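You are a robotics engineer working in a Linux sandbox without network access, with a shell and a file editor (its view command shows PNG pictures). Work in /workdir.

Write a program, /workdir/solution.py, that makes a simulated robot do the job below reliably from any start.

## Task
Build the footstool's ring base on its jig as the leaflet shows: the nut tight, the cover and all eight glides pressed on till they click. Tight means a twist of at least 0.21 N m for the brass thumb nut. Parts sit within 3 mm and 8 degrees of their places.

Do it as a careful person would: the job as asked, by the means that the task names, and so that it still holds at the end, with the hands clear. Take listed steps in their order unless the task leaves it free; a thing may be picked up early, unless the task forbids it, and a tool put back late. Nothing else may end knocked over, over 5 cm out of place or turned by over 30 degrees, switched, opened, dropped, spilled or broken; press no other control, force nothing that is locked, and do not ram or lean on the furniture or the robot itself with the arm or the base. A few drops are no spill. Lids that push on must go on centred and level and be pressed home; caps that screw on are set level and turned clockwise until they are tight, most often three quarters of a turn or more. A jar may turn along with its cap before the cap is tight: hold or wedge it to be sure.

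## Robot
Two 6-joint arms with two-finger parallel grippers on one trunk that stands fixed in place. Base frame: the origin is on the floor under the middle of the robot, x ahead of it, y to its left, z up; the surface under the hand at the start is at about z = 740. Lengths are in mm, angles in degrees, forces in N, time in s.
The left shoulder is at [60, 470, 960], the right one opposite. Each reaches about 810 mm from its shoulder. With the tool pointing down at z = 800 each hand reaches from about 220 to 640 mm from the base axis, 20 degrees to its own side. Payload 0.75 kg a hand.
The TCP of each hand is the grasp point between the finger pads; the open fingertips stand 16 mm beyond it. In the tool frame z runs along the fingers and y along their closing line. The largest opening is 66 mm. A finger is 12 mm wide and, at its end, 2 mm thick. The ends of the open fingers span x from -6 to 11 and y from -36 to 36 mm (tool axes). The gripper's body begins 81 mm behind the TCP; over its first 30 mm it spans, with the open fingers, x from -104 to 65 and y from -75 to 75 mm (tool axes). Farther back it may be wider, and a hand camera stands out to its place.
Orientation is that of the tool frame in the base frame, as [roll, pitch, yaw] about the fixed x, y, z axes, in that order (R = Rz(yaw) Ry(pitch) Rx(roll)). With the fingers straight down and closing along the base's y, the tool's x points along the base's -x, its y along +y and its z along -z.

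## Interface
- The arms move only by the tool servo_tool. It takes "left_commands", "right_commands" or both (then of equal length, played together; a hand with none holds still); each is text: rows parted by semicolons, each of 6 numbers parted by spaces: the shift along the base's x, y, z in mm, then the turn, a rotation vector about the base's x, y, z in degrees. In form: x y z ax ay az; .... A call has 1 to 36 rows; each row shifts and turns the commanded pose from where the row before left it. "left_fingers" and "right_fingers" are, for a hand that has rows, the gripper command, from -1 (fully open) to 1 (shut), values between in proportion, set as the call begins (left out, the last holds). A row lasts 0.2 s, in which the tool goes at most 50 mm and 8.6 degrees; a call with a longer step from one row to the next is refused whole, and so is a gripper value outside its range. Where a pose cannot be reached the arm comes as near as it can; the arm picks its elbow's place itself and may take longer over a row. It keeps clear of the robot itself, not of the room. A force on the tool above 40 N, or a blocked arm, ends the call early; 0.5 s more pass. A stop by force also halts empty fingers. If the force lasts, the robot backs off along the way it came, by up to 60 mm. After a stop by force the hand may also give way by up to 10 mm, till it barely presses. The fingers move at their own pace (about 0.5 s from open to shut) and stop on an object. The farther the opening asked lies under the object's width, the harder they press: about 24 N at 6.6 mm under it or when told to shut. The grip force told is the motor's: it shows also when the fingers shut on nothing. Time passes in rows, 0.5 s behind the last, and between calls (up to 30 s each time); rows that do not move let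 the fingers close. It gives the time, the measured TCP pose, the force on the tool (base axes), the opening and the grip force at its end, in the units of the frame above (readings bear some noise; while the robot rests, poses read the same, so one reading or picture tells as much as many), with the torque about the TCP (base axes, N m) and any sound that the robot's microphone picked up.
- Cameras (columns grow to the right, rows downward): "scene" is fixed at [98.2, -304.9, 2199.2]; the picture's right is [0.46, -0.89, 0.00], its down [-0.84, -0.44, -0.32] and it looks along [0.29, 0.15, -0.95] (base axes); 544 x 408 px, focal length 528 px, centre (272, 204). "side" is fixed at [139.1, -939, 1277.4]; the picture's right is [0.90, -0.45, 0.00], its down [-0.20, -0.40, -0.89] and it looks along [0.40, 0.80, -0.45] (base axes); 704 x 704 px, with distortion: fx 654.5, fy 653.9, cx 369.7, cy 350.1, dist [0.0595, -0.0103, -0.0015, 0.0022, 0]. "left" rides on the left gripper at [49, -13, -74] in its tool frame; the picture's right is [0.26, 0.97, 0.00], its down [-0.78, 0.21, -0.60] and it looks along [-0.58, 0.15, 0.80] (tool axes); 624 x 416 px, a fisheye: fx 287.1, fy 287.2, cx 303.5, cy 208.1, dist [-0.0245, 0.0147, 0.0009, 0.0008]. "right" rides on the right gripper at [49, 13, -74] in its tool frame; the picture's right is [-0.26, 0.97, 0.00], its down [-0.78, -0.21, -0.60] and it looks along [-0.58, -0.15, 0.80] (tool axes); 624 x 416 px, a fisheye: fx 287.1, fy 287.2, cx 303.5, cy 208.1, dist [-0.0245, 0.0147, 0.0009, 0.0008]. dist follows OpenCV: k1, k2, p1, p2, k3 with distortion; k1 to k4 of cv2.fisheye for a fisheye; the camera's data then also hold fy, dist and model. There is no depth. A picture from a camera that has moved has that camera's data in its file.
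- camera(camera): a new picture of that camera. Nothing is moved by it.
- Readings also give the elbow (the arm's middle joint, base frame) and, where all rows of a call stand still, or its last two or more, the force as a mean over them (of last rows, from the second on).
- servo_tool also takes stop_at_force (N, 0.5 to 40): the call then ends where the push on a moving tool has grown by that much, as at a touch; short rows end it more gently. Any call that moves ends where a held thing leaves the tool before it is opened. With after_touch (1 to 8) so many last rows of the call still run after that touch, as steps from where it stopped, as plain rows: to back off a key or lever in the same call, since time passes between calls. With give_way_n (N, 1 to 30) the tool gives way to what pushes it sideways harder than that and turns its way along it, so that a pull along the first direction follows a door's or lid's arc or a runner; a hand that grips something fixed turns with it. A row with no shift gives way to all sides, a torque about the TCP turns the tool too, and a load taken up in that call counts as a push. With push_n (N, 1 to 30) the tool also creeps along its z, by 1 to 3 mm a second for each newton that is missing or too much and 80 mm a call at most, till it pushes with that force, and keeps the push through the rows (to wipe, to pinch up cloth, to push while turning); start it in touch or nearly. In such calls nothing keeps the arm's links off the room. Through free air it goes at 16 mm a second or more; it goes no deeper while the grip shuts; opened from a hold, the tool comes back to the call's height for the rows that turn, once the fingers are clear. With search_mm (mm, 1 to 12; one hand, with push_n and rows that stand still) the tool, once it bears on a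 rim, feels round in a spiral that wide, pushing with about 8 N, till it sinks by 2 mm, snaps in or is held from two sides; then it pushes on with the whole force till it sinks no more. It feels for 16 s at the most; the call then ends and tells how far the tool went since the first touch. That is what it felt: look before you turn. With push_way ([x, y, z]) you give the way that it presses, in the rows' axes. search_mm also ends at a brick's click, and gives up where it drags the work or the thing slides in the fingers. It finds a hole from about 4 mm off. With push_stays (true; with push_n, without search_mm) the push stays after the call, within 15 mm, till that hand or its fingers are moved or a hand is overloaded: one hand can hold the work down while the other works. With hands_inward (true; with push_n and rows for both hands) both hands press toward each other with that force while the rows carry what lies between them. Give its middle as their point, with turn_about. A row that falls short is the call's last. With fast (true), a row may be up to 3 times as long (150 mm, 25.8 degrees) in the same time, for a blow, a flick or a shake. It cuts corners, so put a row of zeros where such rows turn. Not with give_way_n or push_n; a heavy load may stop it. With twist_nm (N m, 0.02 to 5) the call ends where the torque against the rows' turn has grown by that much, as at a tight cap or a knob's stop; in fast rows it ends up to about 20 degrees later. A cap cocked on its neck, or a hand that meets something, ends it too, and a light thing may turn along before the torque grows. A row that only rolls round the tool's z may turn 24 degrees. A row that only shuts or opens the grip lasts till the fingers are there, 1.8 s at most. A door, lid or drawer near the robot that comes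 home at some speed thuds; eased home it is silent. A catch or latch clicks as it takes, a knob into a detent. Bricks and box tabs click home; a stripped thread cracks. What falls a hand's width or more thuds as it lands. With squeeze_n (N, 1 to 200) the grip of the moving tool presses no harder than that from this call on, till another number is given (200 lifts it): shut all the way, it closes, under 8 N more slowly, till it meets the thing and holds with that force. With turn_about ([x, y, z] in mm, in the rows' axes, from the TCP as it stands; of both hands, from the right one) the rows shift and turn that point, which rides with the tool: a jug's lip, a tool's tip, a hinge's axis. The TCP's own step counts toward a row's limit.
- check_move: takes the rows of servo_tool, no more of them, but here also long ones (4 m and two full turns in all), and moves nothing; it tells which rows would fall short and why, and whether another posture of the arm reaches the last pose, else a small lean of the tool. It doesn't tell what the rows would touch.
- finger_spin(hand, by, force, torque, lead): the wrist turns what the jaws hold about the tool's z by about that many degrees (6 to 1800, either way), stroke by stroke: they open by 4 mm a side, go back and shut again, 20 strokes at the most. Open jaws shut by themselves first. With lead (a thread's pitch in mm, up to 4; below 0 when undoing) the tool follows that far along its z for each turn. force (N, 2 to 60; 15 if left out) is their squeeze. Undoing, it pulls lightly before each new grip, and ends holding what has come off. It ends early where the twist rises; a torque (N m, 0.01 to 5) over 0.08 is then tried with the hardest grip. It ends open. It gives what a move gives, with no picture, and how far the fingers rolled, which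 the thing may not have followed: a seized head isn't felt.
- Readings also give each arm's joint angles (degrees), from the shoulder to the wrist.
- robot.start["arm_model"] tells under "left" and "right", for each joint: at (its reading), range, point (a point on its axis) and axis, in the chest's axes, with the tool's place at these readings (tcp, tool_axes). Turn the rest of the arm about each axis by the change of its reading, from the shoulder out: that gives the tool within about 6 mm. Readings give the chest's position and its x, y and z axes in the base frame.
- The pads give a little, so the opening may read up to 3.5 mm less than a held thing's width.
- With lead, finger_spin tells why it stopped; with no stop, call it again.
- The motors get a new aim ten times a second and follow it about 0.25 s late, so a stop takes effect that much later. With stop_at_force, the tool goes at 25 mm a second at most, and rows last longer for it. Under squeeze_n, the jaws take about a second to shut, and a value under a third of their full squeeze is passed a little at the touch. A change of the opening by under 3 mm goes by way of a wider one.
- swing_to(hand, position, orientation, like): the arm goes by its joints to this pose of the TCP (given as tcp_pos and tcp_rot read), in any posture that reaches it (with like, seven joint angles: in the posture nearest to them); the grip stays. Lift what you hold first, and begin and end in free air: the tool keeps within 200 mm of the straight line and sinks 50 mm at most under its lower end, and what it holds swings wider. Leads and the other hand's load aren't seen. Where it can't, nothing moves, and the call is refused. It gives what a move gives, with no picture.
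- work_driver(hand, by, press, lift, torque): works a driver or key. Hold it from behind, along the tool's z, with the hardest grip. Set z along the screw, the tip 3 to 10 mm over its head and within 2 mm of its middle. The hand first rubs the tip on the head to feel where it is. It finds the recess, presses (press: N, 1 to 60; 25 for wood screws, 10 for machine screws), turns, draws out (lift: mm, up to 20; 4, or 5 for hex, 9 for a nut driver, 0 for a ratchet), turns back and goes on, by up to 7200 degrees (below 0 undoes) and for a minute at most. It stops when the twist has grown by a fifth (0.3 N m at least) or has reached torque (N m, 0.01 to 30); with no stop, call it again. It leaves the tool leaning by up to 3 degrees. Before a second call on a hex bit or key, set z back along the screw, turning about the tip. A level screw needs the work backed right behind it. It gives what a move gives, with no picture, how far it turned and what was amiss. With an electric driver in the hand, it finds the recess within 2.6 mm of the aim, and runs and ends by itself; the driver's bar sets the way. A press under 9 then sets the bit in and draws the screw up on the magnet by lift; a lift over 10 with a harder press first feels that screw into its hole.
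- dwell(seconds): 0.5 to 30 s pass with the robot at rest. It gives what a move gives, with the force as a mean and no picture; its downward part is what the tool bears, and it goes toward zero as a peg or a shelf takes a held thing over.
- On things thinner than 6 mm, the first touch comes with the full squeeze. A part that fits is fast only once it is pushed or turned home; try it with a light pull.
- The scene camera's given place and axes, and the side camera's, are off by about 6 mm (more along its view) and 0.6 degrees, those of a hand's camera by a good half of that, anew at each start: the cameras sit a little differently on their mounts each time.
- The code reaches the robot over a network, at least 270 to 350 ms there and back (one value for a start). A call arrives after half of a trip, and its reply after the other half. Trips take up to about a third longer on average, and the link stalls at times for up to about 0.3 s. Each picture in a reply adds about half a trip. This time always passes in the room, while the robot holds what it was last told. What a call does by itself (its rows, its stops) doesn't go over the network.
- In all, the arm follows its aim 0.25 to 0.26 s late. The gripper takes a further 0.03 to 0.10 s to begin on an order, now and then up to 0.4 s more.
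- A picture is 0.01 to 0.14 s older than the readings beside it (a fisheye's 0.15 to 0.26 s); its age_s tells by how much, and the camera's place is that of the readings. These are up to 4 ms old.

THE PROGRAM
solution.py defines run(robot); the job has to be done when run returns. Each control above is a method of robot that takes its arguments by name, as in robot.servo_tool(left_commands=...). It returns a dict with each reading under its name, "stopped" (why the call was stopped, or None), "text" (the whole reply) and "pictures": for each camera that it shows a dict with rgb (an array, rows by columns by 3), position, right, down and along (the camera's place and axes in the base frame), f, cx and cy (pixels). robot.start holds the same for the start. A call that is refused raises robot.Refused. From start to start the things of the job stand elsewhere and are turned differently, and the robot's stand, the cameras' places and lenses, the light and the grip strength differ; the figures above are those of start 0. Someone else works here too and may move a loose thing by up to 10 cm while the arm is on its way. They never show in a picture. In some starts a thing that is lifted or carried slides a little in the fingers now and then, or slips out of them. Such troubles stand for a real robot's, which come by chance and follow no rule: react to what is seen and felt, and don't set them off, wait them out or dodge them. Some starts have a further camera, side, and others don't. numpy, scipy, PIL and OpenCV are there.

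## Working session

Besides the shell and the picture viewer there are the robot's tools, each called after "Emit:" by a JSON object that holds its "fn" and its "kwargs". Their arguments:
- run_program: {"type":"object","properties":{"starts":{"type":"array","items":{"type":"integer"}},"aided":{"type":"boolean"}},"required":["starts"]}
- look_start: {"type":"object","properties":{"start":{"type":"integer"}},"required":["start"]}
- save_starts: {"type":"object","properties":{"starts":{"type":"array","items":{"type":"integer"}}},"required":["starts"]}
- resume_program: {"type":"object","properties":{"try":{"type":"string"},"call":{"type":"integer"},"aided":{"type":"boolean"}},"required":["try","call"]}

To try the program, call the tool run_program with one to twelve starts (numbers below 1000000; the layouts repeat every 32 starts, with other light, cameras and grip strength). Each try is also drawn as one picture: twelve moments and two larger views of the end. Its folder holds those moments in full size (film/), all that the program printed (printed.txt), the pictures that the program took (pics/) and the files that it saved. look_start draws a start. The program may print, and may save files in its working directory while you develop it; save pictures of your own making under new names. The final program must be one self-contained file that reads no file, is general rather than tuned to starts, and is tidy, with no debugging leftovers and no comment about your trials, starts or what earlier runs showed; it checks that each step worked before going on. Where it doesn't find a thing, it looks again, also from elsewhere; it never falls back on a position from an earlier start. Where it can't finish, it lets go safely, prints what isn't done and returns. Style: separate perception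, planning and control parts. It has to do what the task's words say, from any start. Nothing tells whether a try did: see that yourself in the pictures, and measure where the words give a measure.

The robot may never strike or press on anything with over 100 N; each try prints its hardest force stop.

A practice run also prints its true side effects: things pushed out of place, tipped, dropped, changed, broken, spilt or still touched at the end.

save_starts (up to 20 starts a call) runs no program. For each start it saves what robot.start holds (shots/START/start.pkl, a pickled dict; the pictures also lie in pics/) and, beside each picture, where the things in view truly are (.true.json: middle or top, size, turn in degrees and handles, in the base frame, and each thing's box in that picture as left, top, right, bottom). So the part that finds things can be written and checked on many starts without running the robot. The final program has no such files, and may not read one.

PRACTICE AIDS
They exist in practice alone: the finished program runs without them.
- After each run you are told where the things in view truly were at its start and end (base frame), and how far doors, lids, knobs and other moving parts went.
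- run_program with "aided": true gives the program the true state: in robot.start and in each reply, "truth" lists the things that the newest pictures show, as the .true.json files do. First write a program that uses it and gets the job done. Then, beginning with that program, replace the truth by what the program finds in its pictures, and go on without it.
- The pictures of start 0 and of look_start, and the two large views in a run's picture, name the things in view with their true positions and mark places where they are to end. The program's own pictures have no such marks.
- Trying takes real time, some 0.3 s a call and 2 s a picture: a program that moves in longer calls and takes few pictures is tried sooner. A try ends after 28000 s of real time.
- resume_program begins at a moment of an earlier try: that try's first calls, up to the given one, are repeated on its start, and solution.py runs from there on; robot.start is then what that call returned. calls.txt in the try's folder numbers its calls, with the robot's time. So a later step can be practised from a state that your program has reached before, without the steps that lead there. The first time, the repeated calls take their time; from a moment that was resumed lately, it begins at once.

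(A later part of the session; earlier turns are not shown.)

View /workdir/v/a.png

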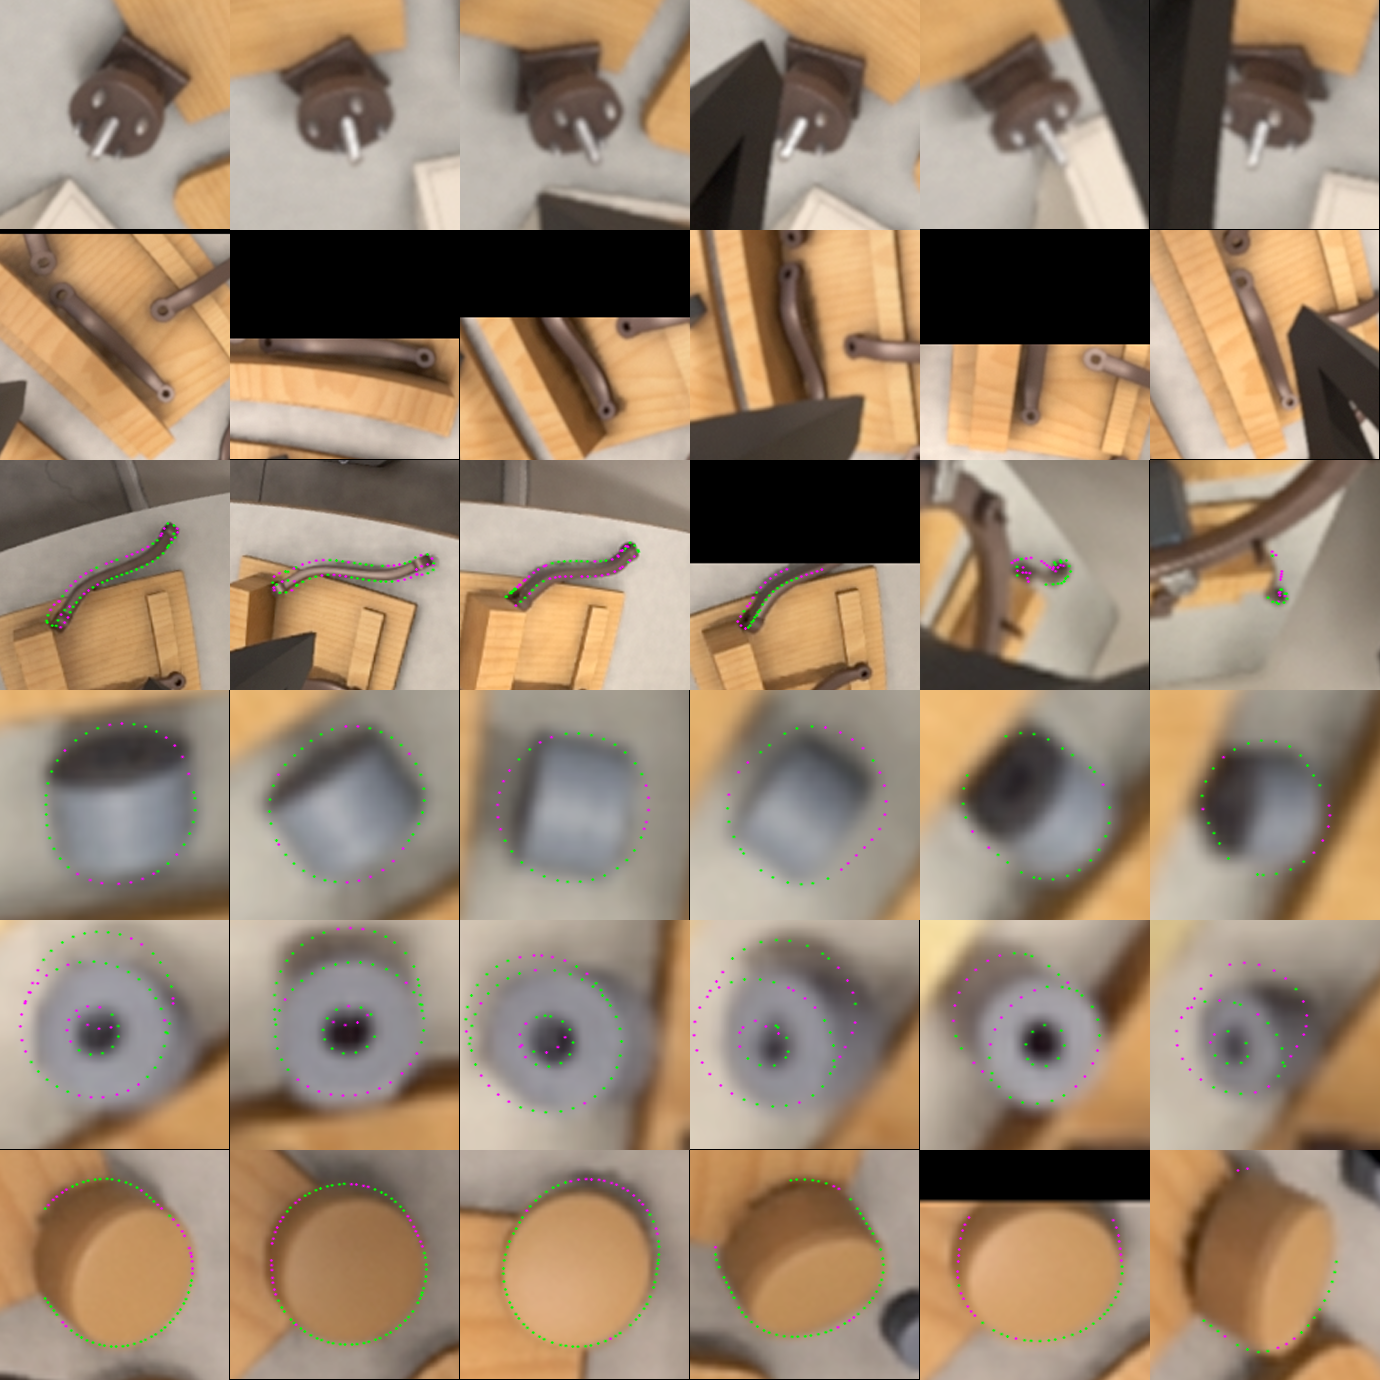

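```bash
cd /workdir && ls && wc -l src/*.py && cat src/a_geometry.py src/b_shapes.py
```

```text
__pycache__
ba.py
build.py
cal.py
core.py
d_survey.py
det.py
devlib.py
dv.py
fing.py
mont.py
mt.py
o1
o2
pics
pr.sh
runs
shots
solution.py
src
start0
t.py
tr.py
v
vis.py
xlib.py
  197 src/a_geometry.py
  161 src/b_shapes.py
   76 src/c_linkage.py
  231 src/d_picture.py
  127 src/e_calibration.py
  207 src/f_parts.py
   26 src/h_views.py
  136 src/m_arm.py
 1161 total
import os

os.environ.setdefault("OPENBLAS_NUM_THREADS", "1")

import itertools
from dataclasses import dataclass, field

import cv2
import numpy as np
from scipy.interpolate import CubicSpline
from scipy.optimize import least_squares
from scipy.spatial import ConvexHull
from scipy.spatial.transform import Rotation

# ======================================================================================
# Geometry. Poses are 4 x 4 matrices; lengths are in mm and angles in degrees.
# ======================================================================================

EX, EY, UP = np.eye(3)


def vec(*values):
    return np.array(values, float)


def norm(v):
    return np.linalg.norm(v, axis=-1)


def unit(v):
    return v / np.maximum(norm(v), 1e-12)[..., None]


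def sind(angle):
    return np.sin(np.radians(angle))


def cosd(angle):
    return np.cos(np.radians(angle))


def heading(v):
    return np.degrees(np.arctan2(v[1], v[0]))


def level(angle):
    """The level unit vector with this heading."""
    return vec(cosd(angle), sind(angle), 0)


def wrap(angle, period=360):
    return (angle + period / 2) % period - period / 2


def angle_between(a, b):
    return np.degrees(np.arccos(np.clip(unit(a) @ unit(b), -1, 1)))


def rot(turn):
    """The rotation matrix of a rotation vector."""
    return cv2.Rodrigues(np.radians(np.asarray(turn, float)))[0]


def turn_of(rotation):
    """The rotation vector of a rotation matrix."""
    return Rotation.from_matrix(rotation[:3, :3]).as_rotvec(degrees=True)


def pose(position=(0, 0, 0), rotation=np.eye(3)):
    result = np.eye(4)
    result[:3, :3], result[:3, 3] = rotation, position
    return result


def inverse(frame):
    return pose(-frame[:3, :3].T @ frame[:3, 3], frame[:3, :3].T)


def apply(frame, points):
    return np.asarray(points, float) @ frame[:3, :3].T + frame[:3, 3]


def shifted(frame, shift):
    return pose(frame[:3, 3] + shift, frame[:3, :3])


def nudged(frame, step):
    """The frame shifted by step[:3] and turned about its own origin by step[3:]."""
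    return pose(frame[:3, 3] + step[:3], rot(step[3:]) @ frame[:3, :3])


def step_between(start, end):
    """The step with which nudged() takes one frame to the other."""
    return np.r_[end[:3, 3] - start[:3, 3], turn_of(end[:3, :3] @ start[:3, :3].T)]


def turned_about(frame, point, turn):
    return pose(point, rot(turn)) @ pose(-np.asarray(point)) @ frame


def tilt_of(frame):
    return angle_between(frame[:3, 2], UP)


def turn_onto(a, b):
    """The least turn that takes direction a to direction b."""
    axis = np.cross(a, b)
    if norm(axis) < 1e-9:
        axis = np.cross(a, EX if abs(unit(a)[0]) < 0.9 else EY)
    return unit(axis) * angle_between(a, b)


class Mesh:
    """Closed triangle surfaces, with what it takes to tell their outline from any eye."""

    CREASE = 38

    def __init__(self, *shells):
        starts = np.cumsum([0] + [len(points) for points, _ in shells])
        self.points = np.vstack([points for points, _ in shells])
        faces = np.vstack([shell[1] + start for shell, start in zip(shells, starts)])
        a, b, c = self.points[faces.T]
        normals = np.cross(b - a, c - a)
        real = norm(normals) > 1e-7
        self.faces, self.normals = faces[real], unit(normals[real])
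        sides = np.sort(np.vstack([self.faces[:, k] for k in ([0, 1], [1, 2], [2, 0])]), 1)
        order = np.lexsort(sides.T)
        twin = np.flatnonzero((sides[order[1:]] == sides[order[:-1]]).all(1))
        self.edges = sides[order[twin]]
        self.edge_faces = np.c_[order[twin], order[twin + 1]] % len(self.faces)
        first, second = self.normals[self.edge_faces.T]
        self.sharp = (first * second).sum(1) < cosd(self.CREASE)
        self.edge_shell = np.searchsorted(starts, self.edges[:, 0], "right") - 1

    def facing(self, eye):
        return ((eye - self.points[self.faces[:, 0]]) * self.normals).sum(1) > 0

    def outline(self, eye, spacing):
        """Samples, `spacing` radians apart, of the rims and creases that face the eye.

        Returns their edges, their shares along these edges, and which are on a rim."""
        first, second = self.facing(eye)[self.edge_faces.T]
        edges = np.flatnonzero((first != second) | (first & second & self.sharp))
        a, b = self.points[self.edges[edges].T]
        lengths = norm(unit(a - eye) - unit(b - eye))
        ends = np.cumsum(lengths)
        along = np.arange(spacing / 2, ends[-1], spacing)
        which = np.searchsorted(ends, along)
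        shares = 1 - (ends[which] - along) / lengths[which]
        return edges[which], 0.1 + 0.8 * shares, (first != second)[edges[which]]

    def depth(self, eye, rays):
        """How far each unit ray from the eye goes until it meets the surface."""
        front = self.facing(eye)
        a, b, c = self.points[self.faces[front].T] - eye
        rays32 = rays.astype(np.float32)
        inside = np.ones((len(rays), len(a)), bool)
        for p, q in ((a, b), (b, c), (c, a)):
            inside &= rays32 @ np.cross(p, q).T.astype(np.float32) <= 0
        ray, face = np.nonzero(inside)
        normals = self.normals[front][face]
        reach = (normals * a[face]).sum(1) / np.minimum((normals * rays[ray]).sum(1), -1e-9)
        nearest = np.full(len(rays), np.inf)
        np.minimum.at(nearest, ray, reach)
        return nearest


def skin(loops):
    """The surface through loops of points, each running anticlockwise round the way on."""
    count, size = loops.shape[:2]
    i, j = np.mgrid[:count - 1, :size]
    a, b = i * size + j, i * size + (j + 1) % size
    faces = np.r_[np.stack([a, b, b + size], -1), np.stack([a, b + size, a + size], -1)]
    return loops.reshape(-1, 3), faces.reshape(-1, 3)


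def lathe(profile, sides=32, at=(0, 0, 0)):
    """The surface of revolution of (radius, height) pairs that go up its outer side."""
    circle = np.array([level(a) for a in np.arange(sides) * 360 / sides])
    return skin(np.array([radius * circle + height * UP + at for radius, height in profile]))


def hull(points):
    points = np.array(points, float)
    solid = ConvexHull(points)
    a, b, c = points[solid.simplices.T]
    inward = (np.cross(b - a, c - a) * solid.equations[:, :3]).sum(1) < 0
    return points, np.where(inward[:, None], solid.simplices[:, ::-1], solid.simplices)


def box(xs, ys, zs):
    return hull(list(itertools.product(xs, ys, zs)))


def fourfold(shell, start=0):
    """Four copies of a shell, a quarter turn apart."""
    return [(shell[0] @ rot(UP * (start + 90 * k)).T, shell[1]) for k in range(4)]
# ======================================================================================
# Shapes: the parts, the fixtures and the hand. Origins lie at the bottom.
# ======================================================================================

TABLE = 740
PLATE_HALF, PLATE_TOP = 165, 14.7
RING_RADIUS, RING_BOTTOM, RING_TOP, PIN_TOP = 145, 79.4, 95, 114
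POST_ANGLE = 22.5
HUB_PINS, FLANGE_TOP, STUD_TOP = 20, 40, 69
LEG_SPAN = 125
FINGERTIP, PAD_MIDDLE, WIDEST = 16.8, 3.0, 66

# How the logarithms of red, green and blue mostly grow from a thing out over its rim.
DARK, BLUE, WOOD = vec(0.7, 0.3, 0), vec(1, 0, -1), vec(-1, 0, 1)
BRASS, PALE, PLAIN = vec(0, -0.6, 1), vec(0, 0, -1), vec(0, 0, 0)


class Shape:
    """A mesh made of pieces of different tones.

    It looks the same after a turn by `period` degrees about its z; 0 means round."""

    def __init__(self, name, period, *pieces):
        self.name, self.period = name, period
        self.mesh = Mesh(*[shell for _, *shells in pieces for shell in shells])
        self.tones = np.array([tone for tone, *shells in pieces for _ in shells])
        self.low, self.high = self.mesh.points.min(0), self.mesh.points.max(0)
        self.middle = (self.low + self.high) / 2
        self.radius, self.height = self.high[1], self.high[2]
        self.extent = norm(self.mesh.points - self.middle).max()


def rounded(half_x, half_y, corner, steps=4):
    """The outline of a rectangle with rounded corners, anticlockwise."""
    signs = ((1, 1), (-1, 1), (-1, -1), (1, -1))
    return np.array([(sx * (half_x - corner) + corner * cosd(90 * k + a),
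                      sy * (half_y - corner) + corner * sind(90 * k + a))
                     for k, (sx, sy) in enumerate(signs) for a in np.linspace(0, 90, steps)])


def washer(radius, hole, low, high, at=(0, 0, 0), sides=32):
    return lathe([(hole, low), (radius, low), (radius, high), (hole, high), (hole, low)], sides, at)


def cap(radius, height, edge, hole, depth):
    """A puck with a rounded top edge and a hole from below."""
    shoulder = rounded(radius, height, edge)[:4]
    return lathe([(0, depth), (hole, depth), (hole, 0), (radius, 0), *shoulder, (0, height)], 40)


def pin(radius, low, high, x, foot=()):
    shaft = [(radius, high - 1.3 * radius), (0.25 * radius, high), (0, high)]
    return lathe([*foot, (radius, low), *shaft], 20, (x, 0, 0))


leg_height = CubicSpline(np.linspace(6, 119, 7), (5.5, 6.6, 15.5, 28.0, 39.6, 44.9, 44.6))


def leg_bar():
    loops = []
    for x in np.linspace(6, 119, 22):
        across = unit(vec(-leg_height(x, 1), 0, 1))
        section = rounded(np.interp(x, (6, 16, 30), (5.7, 7.3, 8.2)), 4.6, 1.8)
        loops.append(vec(x, 0, leg_height(x)) + section @ np.array([EY, across]))
    return skin(np.array(loops))


def jig_pieces():
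    section = rounded(11.85, (RING_TOP - RING_BOTTOM) / 2, 3.65)
    section += (RING_RADIUS, (RING_TOP + RING_BOTTOM) / 2)
    boss = [(10.9, RING_TOP), (10.9, RING_TOP + 10)]
    bar = ((25.65, PLATE_TOP), (36, PLATE_TOP), (36, 25.8), (28.4, 25.8), (25.65, 21.5))
    plate = rounded(PLATE_HALF, PLATE_HALF, 25, 7)
    return [
        (DARK, lathe([*section, section[0]], 96),
         *fourfold(pin(3.45, RING_TOP, PIN_TOP, RING_RADIUS), 45),
         *fourfold(pin(3.45, RING_TOP + 10, PIN_TOP, RING_RADIUS, boss))),
        (WOOD, hull([(x, y, z) for x, y in plate for z in (0, PLATE_TOP)])),
        (BLUE, *fourfold(box((132, 170), (-11.7, 11.7), (PLATE_TOP, RING_BOTTOM)), POST_ANGLE)),
        (PLAIN, *fourfold(box((142, 170), (-8.7, 8.7), (RING_TOP, 98.7)), POST_ANGLE)),
        (PALE, *fourfold(hull([(x, y, z) for x, z in bar for y in (-15.9, 15.9)])))]


JIG = Shape("jig", 90, *jig_pieces())
RING = Shape("ring", 0, jig_pieces()[0][:2])
TRAY = Shape("tray", 180, (WOOD, box((-139.7, 139.7), (-104.7, 104.7), (0, 9))))
RACK = Shape("rack", 360, (WOOD, box((-129.5, 129.5), (-95, 95), (0, 9))),
             (PLAIN, box((-115, 115), (-73, -42.4), (9, 56.8)),
              box((-115, 115), (51.6, 67.8), (9, 16.8))))
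HUB = Shape("hub", 90,
            (DARK, box((-24.6, 24.6), (-24.6, 24.6), (0, 7.3)),
             lathe([(19.4, 7.3), (19.4, 29.7), (27.9, 29.7), (27.9, FLANGE_TOP),
                    (0, FLANGE_TOP)], 48),
             *fourfold(pin(2.95, FLANGE_TOP, 47.5, HUB_PINS), 45)),
            (PLAIN, lathe([(3.8, FLANGE_TOP), (3.8, STUD_TOP), (0, STUD_TOP)], 16)))
LEG = Shape("leg", 360, (DARK, leg_bar(), washer(8.5, 3.9, 0, 10),
                         washer(11, 4.4, 40, 50, (LEG_SPAN, 0, 0))))
DISC = Shape("clamp disc", 0, (PLAIN, washer(27, 4.55, 0, 8, sides=48)))
NUT = Shape("thumb nut", 0, (BRASS, washer(15.8, 4.5, 0, 12, sides=36)))
COVER = Shape("cover", 0, (PLAIN, cap(21.4, 21, 4.85, 18, 15)))
GLIDE = Shape("glide", 0, (BLUE, cap(10.9, 14.2, 1.55, 3.9, 10)))
PARTS = {HUB: 1, LEG: 4, DISC: 1, NUT: 1, COVER: 1, GLIDE: 8}


@dataclass(eq=False)
class Thing:
    shape: Shape
    frame: np.ndarray

    @property
    def middle(self):
        return apply(self.frame, self.shape.middle)

    def turned_over(self):
        return Thing(self.shape, self.frame @ turned_about(np.eye(4), self.shape.middle, 180 * EY))


def centred(shape, middle, rotation=np.eye(3)):
    return Thing(shape, pose(middle, rotation) @ pose(-shape.middle))


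def bench_margin(home, points):
    """How far points lie inside the clear part of the bench, on which the jig's place is `home`."""
    x, y, _ = np.moveaxis(apply(inverse(home), points), -1, 0)
    corner = 200 - np.hypot(np.minimum(x + 18, 0), np.minimum(y + 350, 0))
    leaflet, bin_ = np.maximum(260 - x, np.abs(y) - 205), np.maximum(110 - x, 400 - y)
    return np.min([corner, 440 - x, 640 - y, leaflet, bin_], 0)


def finger_loops(opening):
    """The cross-sections of the finger on the tool's +y side, from its root to its tip."""
    rungs = [(-48.9 + 8.63 * sind(a), 18.86 + 8.63 * cosd(a), 25.9)
             for a in np.linspace(-70, 50, 8)]
    rungs += [(16 - back, 8.49 + 0.2 * back, 2.1 + 0.446 * back - 0.677 * (back / 50) ** 2)
              for back in np.linspace(54.8, 16 - FINGERTIP, 5)]
    loops = []
    for z, front, outer in rungs:
        rear, inner = -1.84 - 0.362 * (16 - z), 0.04 + 0.101 * (16 - z)
        loops.append([(rear, inner, z), (front, inner, z), (front, outer, z), (rear, outer, z)])
    return np.array(loops) + EY * opening / 2


def fingers_shape(opening):
    loops = finger_loops(opening)
    loops = np.r_[[np.tile(loops[0].mean(0), (4, 1))], loops, [np.tile(loops[-1].mean(0), (4, 1))]]
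    shape = Shape("fingers", 360, (DARK, skin(loops), skin(loops[:, ::-1] * (1, -1, 1))))
    shape.mesh.sharp[:] = False
    return shape


def finger_roots(opening):
    """The boxes between the fingers and the gripper's rail."""
    inner, outer = opening / 2 + 5, opening / 2 + 27
    return [((-30, 21), (inner, outer), (-81, -56)), ((-30, 21), (-outer, -inner), (-81, -56))]


# The gripper's rail, the wrist, the hand camera and the bracket on the far side of the wrist.
HAND_BOXES = [((-27, 27), (-75, 75), (-99, -79)), ((-25, 25), (-28, 28), (-220, -99)),
              ((37, 65), (-24, 24), (-92, -68)), ((-104, -25), (-22, 22), (-135, -95))]
```

```bash
cd /workdir && cat src/c_linkage.py src/d_picture.py
```

```text
# ======================================================================================
# Kinematics
# ======================================================================================

class Linkage:
    """Where one arm's tool is for given joint readings, and the other way round.

    `errors` holds what the readings miss: the zeros of the six joints, the shoulder's
    shift and lean, the lengths of the two long links, and a step of the tool."""

    SPREAD = np.r_[1.2, 1.2, 1.2, 2.5, 2.5, 2.5, 7, 5, 4, 0.4, 0.7, 1.5, 1.5,
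                   0.7, 0.7, 0.7, 0.25, 0.25, 0.25]
    LOW = vec(-120, -60, 24, -115, 12, -168)
    HIGH = vec(120, 67, 160, 115, 121, 168)
    CRANK = np.degrees(np.arctan2(60, 300))

    def __init__(self, side, errors=None):
        self.side, self.sign = side, 1 if side == "right" else -1
        self.errors = e = np.zeros(len(self.SPREAD)) if errors is None else errors
        self.shoulder = pose(vec(60, -470 * self.sign, 960) + e[6:9], rot([e[9], e[10], 0]))
        self.upper, self.fore = np.hypot(60, 300) + e[11], 300 + e[12]
        self.hand = nudged(pose(199.7 * UP), e[13:19])

    def frames(self, joints):
        """The frames behind the six joints."""
        q = joints + self.errors[:6]
        elbow = self.upper * vec(sind(self.CRANK), 0, cosd(self.CRANK))
        offsets = (0 * UP, 0 * UP, elbow, self.fore * UP, 0 * UP, 0 * UP)
        links = [pose(at, rot(axis * a)) for at, axis, a in zip(offsets, self.axes(), q)]
        return np.array(list(itertools.accumulate([self.shoulder] + links, np.matmul))[1:])

    def axes(self):
        roll = self.sign * UP
        return np.array([roll, EY, EY, roll, EY, roll])

    def tool(self, joints):
        return self.frames(joints)[-1] @ self.hand

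    def jacobian(self, joints, point):
        """The step of a point that rides on the tool, for one degree of each joint."""
        frames = self.frames(joints)
        axes = np.einsum("nij,nj->ni", frames[:, :3, :3], self.axes())
        return np.c_[np.radians(np.cross(axes, point - frames[:, :3, 3])), axes].T

    def joints(self, tools):
        """The readings that give one tool pose or many; NaN where it is too far."""
        wrists = inverse(self.shoulder) @ tools @ inverse(self.hand)
        x, y, z = np.moveaxis(wrists[..., :3, 3], -1, 0)
        upper, fore = self.upper, self.fore
        cosine = (x * x + y * y + z * z - upper ** 2 - fore ** 2) / (2 * upper * fore)
        bend = np.arccos(np.where(np.abs(cosine) <= 1, cosine, np.nan))
        swing = np.arctan2(y, x)
        lean = (np.arctan2(np.hypot(x, y), z)
                - np.arctan2(fore * np.sin(bend), upper + fore * np.cos(bend)))
        a, b, c = np.moveaxis(wrists[..., :3, :3], (-2, -1), (0, 1))
        a, b = np.cos(swing) * a + np.sin(swing) * b, np.cos(swing) * b - np.sin(swing) * a
        slope = lean + bend
        a, c = np.cos(slope) * a - np.sin(slope) * c, np.cos(slope) * c + np.sin(slope) * a
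        angles = (self.sign * swing, lean, bend, self.sign * np.arctan2(b[2], a[2]),
                  np.arccos(np.clip(c[2], -1, 1)), self.sign * np.arctan2(c[1], -c[0]))
        crank = vec(0, -self.CRANK, self.CRANK, 0, 0, 0)
        return np.degrees(np.stack(angles, -1)) + crank - self.errors[:6]

    def allows(self, joints):
        return ((joints > self.LOW) & (joints < self.HIGH)).all(-1)

    def outward(self, point):
        """The heading from the shoulder to a point."""
        return heading(point[:2] - self.shoulder[:2, 3])


def pointing(position, yaw, pitch=0, spin=0):
    """A tool pose: fingers down, closing across `yaw`, then pitched toward `yaw`."""
    return pose(position, rot(UP * yaw) @ rot(EY * (180 - pitch)) @ rot(UP * spin))
# ======================================================================================
# Perception: pictures, and fitting shapes to their edges
# ======================================================================================

def sample(image, pixels, method=cv2.INTER_LINEAR):
    """The image's values at any array of pixel positions; zero outside of it."""
    flat = pixels.reshape(-1, 2).astype(np.float32)
    block = np.resize(flat, (len(flat) // 1024 + 1, 1024, 2))
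    values = cv2.remap(image, block, None, method).reshape((-1,) + image.shape[2:])
    return values[:len(flat)].reshape(pixels.shape[:-1] + image.shape[2:])


class Picture:
    """A picture with its lens and its camera's pose. `free` marks the usable pixels."""

    def __init__(self, data):
        self.rgb = data["rgb"]
        self.focal = vec(data["f"], data.get("fy", data["f"]))
        self.centre = vec(data["cx"], data["cy"])
        self.fisheye = data.get("model") == "fisheye"
        self.distortion = np.r_[data.get("dist", []), np.zeros(5)][:5]
        left, _, right = np.linalg.svd(np.transpose([data[k] for k in ("right", "down", "along")]))
        self.frame = pose(data["position"], left @ right)
        self.colours = cv2.GaussianBlur(self.rgb.astype(np.float32), (0, 0), 0.6)
        self.logs = np.log(self.colours + 20)
        height, width = self.rgb.shape[:2]
        self.free = np.zeros((height, width), np.uint8)
        self.free[3:-3, 3:-3] = 1
        if self.fisheye:
            rows, columns = np.ogrid[:height, :width]
            self.free[np.hypot(columns - width / 2, rows - height / 2) > 0.48 * width] = 0

    @property
    def eye(self):
        return self.frame[:3, 3]

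    def pixels(self, points):
        x, y, z = np.moveaxis((points - self.eye) @ self.frame[:3, :3], -1, 0)
        k = self.distortion
        if self.fisheye:
            across = np.hypot(x, y) + 1e-9
            angle = np.arctan2(across, z)
            s = angle * angle
            gain = angle * (1 + s * (k[0] + s * (k[1] + s * (k[2] + s * k[3])))) / across
            gain = np.where(angle < 1.6, gain, angle / across)
            return np.stack([x * gain, y * gain], -1) * self.focal + self.centre
        x, y = np.clip([x / np.maximum(z, 1), y / np.maximum(z, 1)], -1.2, 1.2)
        s = x * x + y * y
        gain = 1 + s * (k[0] + s * (k[1] + s * k[4])) + 2 * k[2] * y + 2 * k[3] * x
        return np.stack([x * gain + k[3] * s, y * gain + k[2] * s], -1) * self.focal + self.centre

    def shows(self, pixels):
        return sample(self.free, pixels, cv2.INTER_NEAREST) > 0

    def block(self, points, margin):
        """Marks the convex outline of these points as unusable."""
        corners = cv2.convexHull(self.pixels(points).astype(np.int32))
        cv2.fillConvexPoly(self.free, corners, 0)
        cv2.polylines(self.free, [corners], True, 0, 2 * margin + 1)

    def slopes(self, blur):
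        """The steps of the log colours across edges, along the columns and along the rows."""
        soft = cv2.GaussianBlur(self.logs, (0, 0), blur) * np.float32(np.hypot(blur, 1) / 3.2)
        return [cv2.Sobel(soft, -1, *way) * self.free[..., None] for way in ((1, 0), (0, 1))]

    def covered(self, things, above=0):
        """The pixels that show those faces of the things that reach above a height."""
        mask = np.zeros_like(self.free)
        for thing in things:
            points, faces = apply(thing.frame, thing.shape.mesh.points), thing.shape.mesh.faces
            front = thing.shape.mesh.facing(apply(inverse(thing.frame), self.eye))
            faces = faces[front & (points[faces, 2].max(1) > above)]
            for corners in np.round(self.pixels(points)).astype(np.int32)[faces]:
                cv2.fillConvexPoly(mask, corners, 1)
        return cv2.dilate(mask, np.ones((5, 5)))


def hidden(points, eye, things):
    """Which points lie behind one of the things."""
    behind = np.zeros(len(points), bool)
    rays, distances = unit(points - eye), norm(points - eye)
    for thing in things:
        near = norm(np.cross(rays, thing.middle - eye)) < thing.shape.extent
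        if near.any():
            local = apply(inverse(thing.frame), eye), rays[near] @ thing.frame[:3, :3]
            behind[near] |= thing.shape.mesh.depth(*local) < distances[near] - 2.5
    return behind


class Outline:
    """Points on those edges of a thing that one picture should show."""

    def __init__(self, thing, picture, others=(), spacing=None):
        self.picture, mesh = picture, thing.shape.mesh
        eye = apply(inverse(thing.frame), picture.eye)
        size = thing.shape.extent / norm(eye - thing.shape.middle)
        spacing = spacing or np.clip(size / 14, 1.5 / picture.focal[0], 0.016)
        edges, shares, rim = mesh.outline(eye, spacing)
        a, b = mesh.points[mesh.edges[edges].T]
        points = a + (b - a) * shares[:, None]
        seen = picture.shows(picture.pixels(apply(thing.frame, points)))
        rays = points[seen] - eye
        seen[seen] = mesh.depth(eye, unit(rays)) > norm(rays) - 0.7
        seen[seen] = ~hidden(apply(thing.frame, points[seen]), picture.eye, others)
        edges, self.points, self.rim = edges[seen], points[seen], rim[seen]
        self.along = unit(b - a)[seen]
        outward = unit(np.cross(self.along, self.points - eye))
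        bulge = mesh.normals[mesh.edge_faces[edges]].sum(1)
        self.outward = np.where((outward * bulge).sum(1, keepdims=True) < 0, -outward, outward)
        self.tones = thing.shape.tones[mesh.edge_shell[edges]] * self.rim[:, None]
        self.toned = self.tones.any(1)

    def project(self, frames):
        """The points, their pixels and their outward normals, at one pose or many."""
        turns = np.swapaxes(frames[..., :3, :3], -1, -2)
        points = self.points @ turns + frames[..., None, :3, 3]
        pixels = self.picture.pixels(points)
        along = unit(self.picture.pixels(points + 0.1 * self.along @ turns) - pixels)
        outward = self.picture.pixels(points + 0.1 * self.outward @ turns) - pixels
        return points, pixels, unit(outward - along * (outward * along).sum(-1, keepdims=True))

    def evidence(self, frame, frames, blur):
        """How well the picture's edges bear out each of many poses that are like `frame`."""
        normals = self.project(frame)[2].astype(np.float32)
        across, down = self.picture.slopes(blur)
        scores = []
        for some in np.array_split(frames, len(frames) * len(self.points) // 200000 + 1):
            points = self.points @ np.swapaxes(some[:, :3, :3], 1, 2) + some[:, None, :3, 3]
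            pixels = self.picture.pixels(points)
            step = sample(across, pixels) * normals[:, :1] + sample(down, pixels) * normals[:, 1:]
            size = np.sqrt(np.einsum("nmc,nmc->nm", step, step) / 3)
            toned = np.maximum(np.einsum("nmc,mc->nm", step, self.tones), 0)
            plain = np.where(self.toned, 0.4, np.where(self.rim, 1, 0.6)) * size / (size + 0.15)
            scores.append(np.maximum(toned / (toned + 0.15), plain).sum(1))
        return np.concatenate(scores)

    def measure(self, frame, reach):
        """Seeks the edge within `reach` pixels of each point.

        Returns the points, how their pixels move outward for a shift, the edges' offsets,
        and how clear these edges are."""
        picture = self.picture
        points, pixels, normals = self.project(frame)
        places = np.arange(-reach - 1, reach + 1.01, 0.5)
        line = pixels[:, None] + places[:, None] * normals[:, None]
        colours = sample(picture.colours, line, cv2.INTER_CUBIC)
        steps = (colours[:, 2:] - colours[:, :-2]) / (colours.mean(1, keepdims=True) + 20)
        toned = np.einsum("nmc,nc->nm", steps, self.tones)
        usable = picture.shows(line)
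        usable = usable[:, 2:] & usable[:, :-2]
        strength = norm(steps) / 1.7 * np.where(toned < 0, 0.35, 1) * usable
        before, here, after = strength[:, :-2], strength[:, 1:-1], strength[:, 2:]
        peaks = (here > before) & (here >= after) & usable[:, :-2] & usable[:, 2:]
        places = places[2:-2]
        best = (np.sqrt(here) * peaks * np.exp(-0.5 * (places / reach) ** 2)).argmax(1)
        before, here, after, found = (a[np.arange(len(best)), best]
                                      for a in (before, here, after, peaks))
        bend = np.minimum(before - 2 * here + after, -1e-9)
        offsets = places[best] + 0.25 * np.clip((before - after) / bend, -1, 1)
        gains = [((picture.pixels(points + 0.01 * axis) - pixels) * normals).sum(1) / 0.01
                 for axis in np.eye(3)]
        return points, np.transpose(gains), offsets, np.clip((here - 0.015) / 0.045, 0, 1) * found


class Doubt:
    """How far a pose may be off: by `spread` mm and degrees, along and about a frame's axes."""

    def __init__(self, about, *spread):
        self.about, self.spread = about, np.array(spread, float)

    def poses(self, frame, steps):
        """The frame after each of these steps."""
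        moves = np.tile(np.eye(4), (len(steps), 1, 1))
        moves[:, :3, 3] = steps[:, :3]
        moves[:, :3, :3] = Rotation.from_rotvec(steps[:, 3:], degrees=True).as_matrix()
        return self.about @ moves @ inverse(self.about) @ frame


def lattice(**ranges):
    """All steps made of x, y, z, rx, ry and rz, each given as (farthest, spacing)."""
    axes = []
    for name in ("x", "y", "z", "rx", "ry", "rz"):
        farthest, spacing = ranges.get(name, (0, 1))
        count = int(farthest / spacing + 1e-6)
        axes.append(np.arange(-count, count + 1.0) * spacing)
    return np.stack(np.meshgrid(*axes), -1).reshape(-1, 6)


def search(thing, frames, pictures, blur, others=(), spacing=None):
    """The one of many poses of a thing that the pictures bear out best, and its score."""
    outlines = [Outline(thing, picture, others, spacing) for picture in pictures]
    scores = sum(o.evidence(thing.frame, frames, blur) for o in outlines if len(o.points))
    return frames[np.argmax(scores)], np.max(scores)


@dataclass
class Fit:
    frame: np.ndarray
    share: float = 0  # of the rim that should show, how much was found in its place
    detail: float = 0  # the same for rim and creases together
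    count: int = 0  # points of the rim that should show
    information: np.ndarray = None  # on a step in the axes of the doubt


def fit(thing, doubt, pictures, others=(), reaches=(4, 3, 2, 2, 1.5), start=None):
    """Moves a thing, within the doubt on its pose, till its edges lie on those in the pictures."""
    frame = thing.frame if start is None else start
    into = inverse(doubt.about)
    step = step_between(np.eye(4), into @ frame @ inverse(thing.frame) @ doubt.about)
    outlined, prior = None, np.diag(1 / doubt.spread ** 2)
    for reach in reaches:
        if outlined is None or norm(step_between(outlined, frame)) > 1.5:
            outlines = [Outline(Thing(thing.shape, frame), picture, others) for picture in pictures]
            outlines, outlined = [o for o in outlines if o.rim.sum() > 4], frame
            if not outlines:
                return Fit(frame)
        points, gains, offsets, clear = map(
            np.concatenate, zip(*[o.measure(frame, reach) for o in outlines]))
        gains = gains @ doubt.about[:3, :3]
        rows = np.c_[gains, np.radians(np.cross(apply(into, points) - step[:3], gains))]
        noise = max(reach / 5, 0.4)
        weights = 0.3 * clear / (noise ** 2 + offsets ** 2)
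        information = rows.T @ (rows * weights[:, None])
        change = np.linalg.solve(information + prior, rows.T @ (weights * offsets) - prior @ step)
        step = np.r_[step[:3] + change[:3], turn_of(rot(change[3:]) @ rot(step[3:]))]
        frame = doubt.poses(thing.frame, step[None])[0]
    hits = np.minimum(2 * clear, 1) * np.exp(-0.5 * ((offsets - rows @ change) / 0.7) ** 2)
    rim = np.concatenate([o.rim for o in outlines])
    return Fit(frame, hits[rim].mean(), hits.mean(), rim.sum(), information)
```

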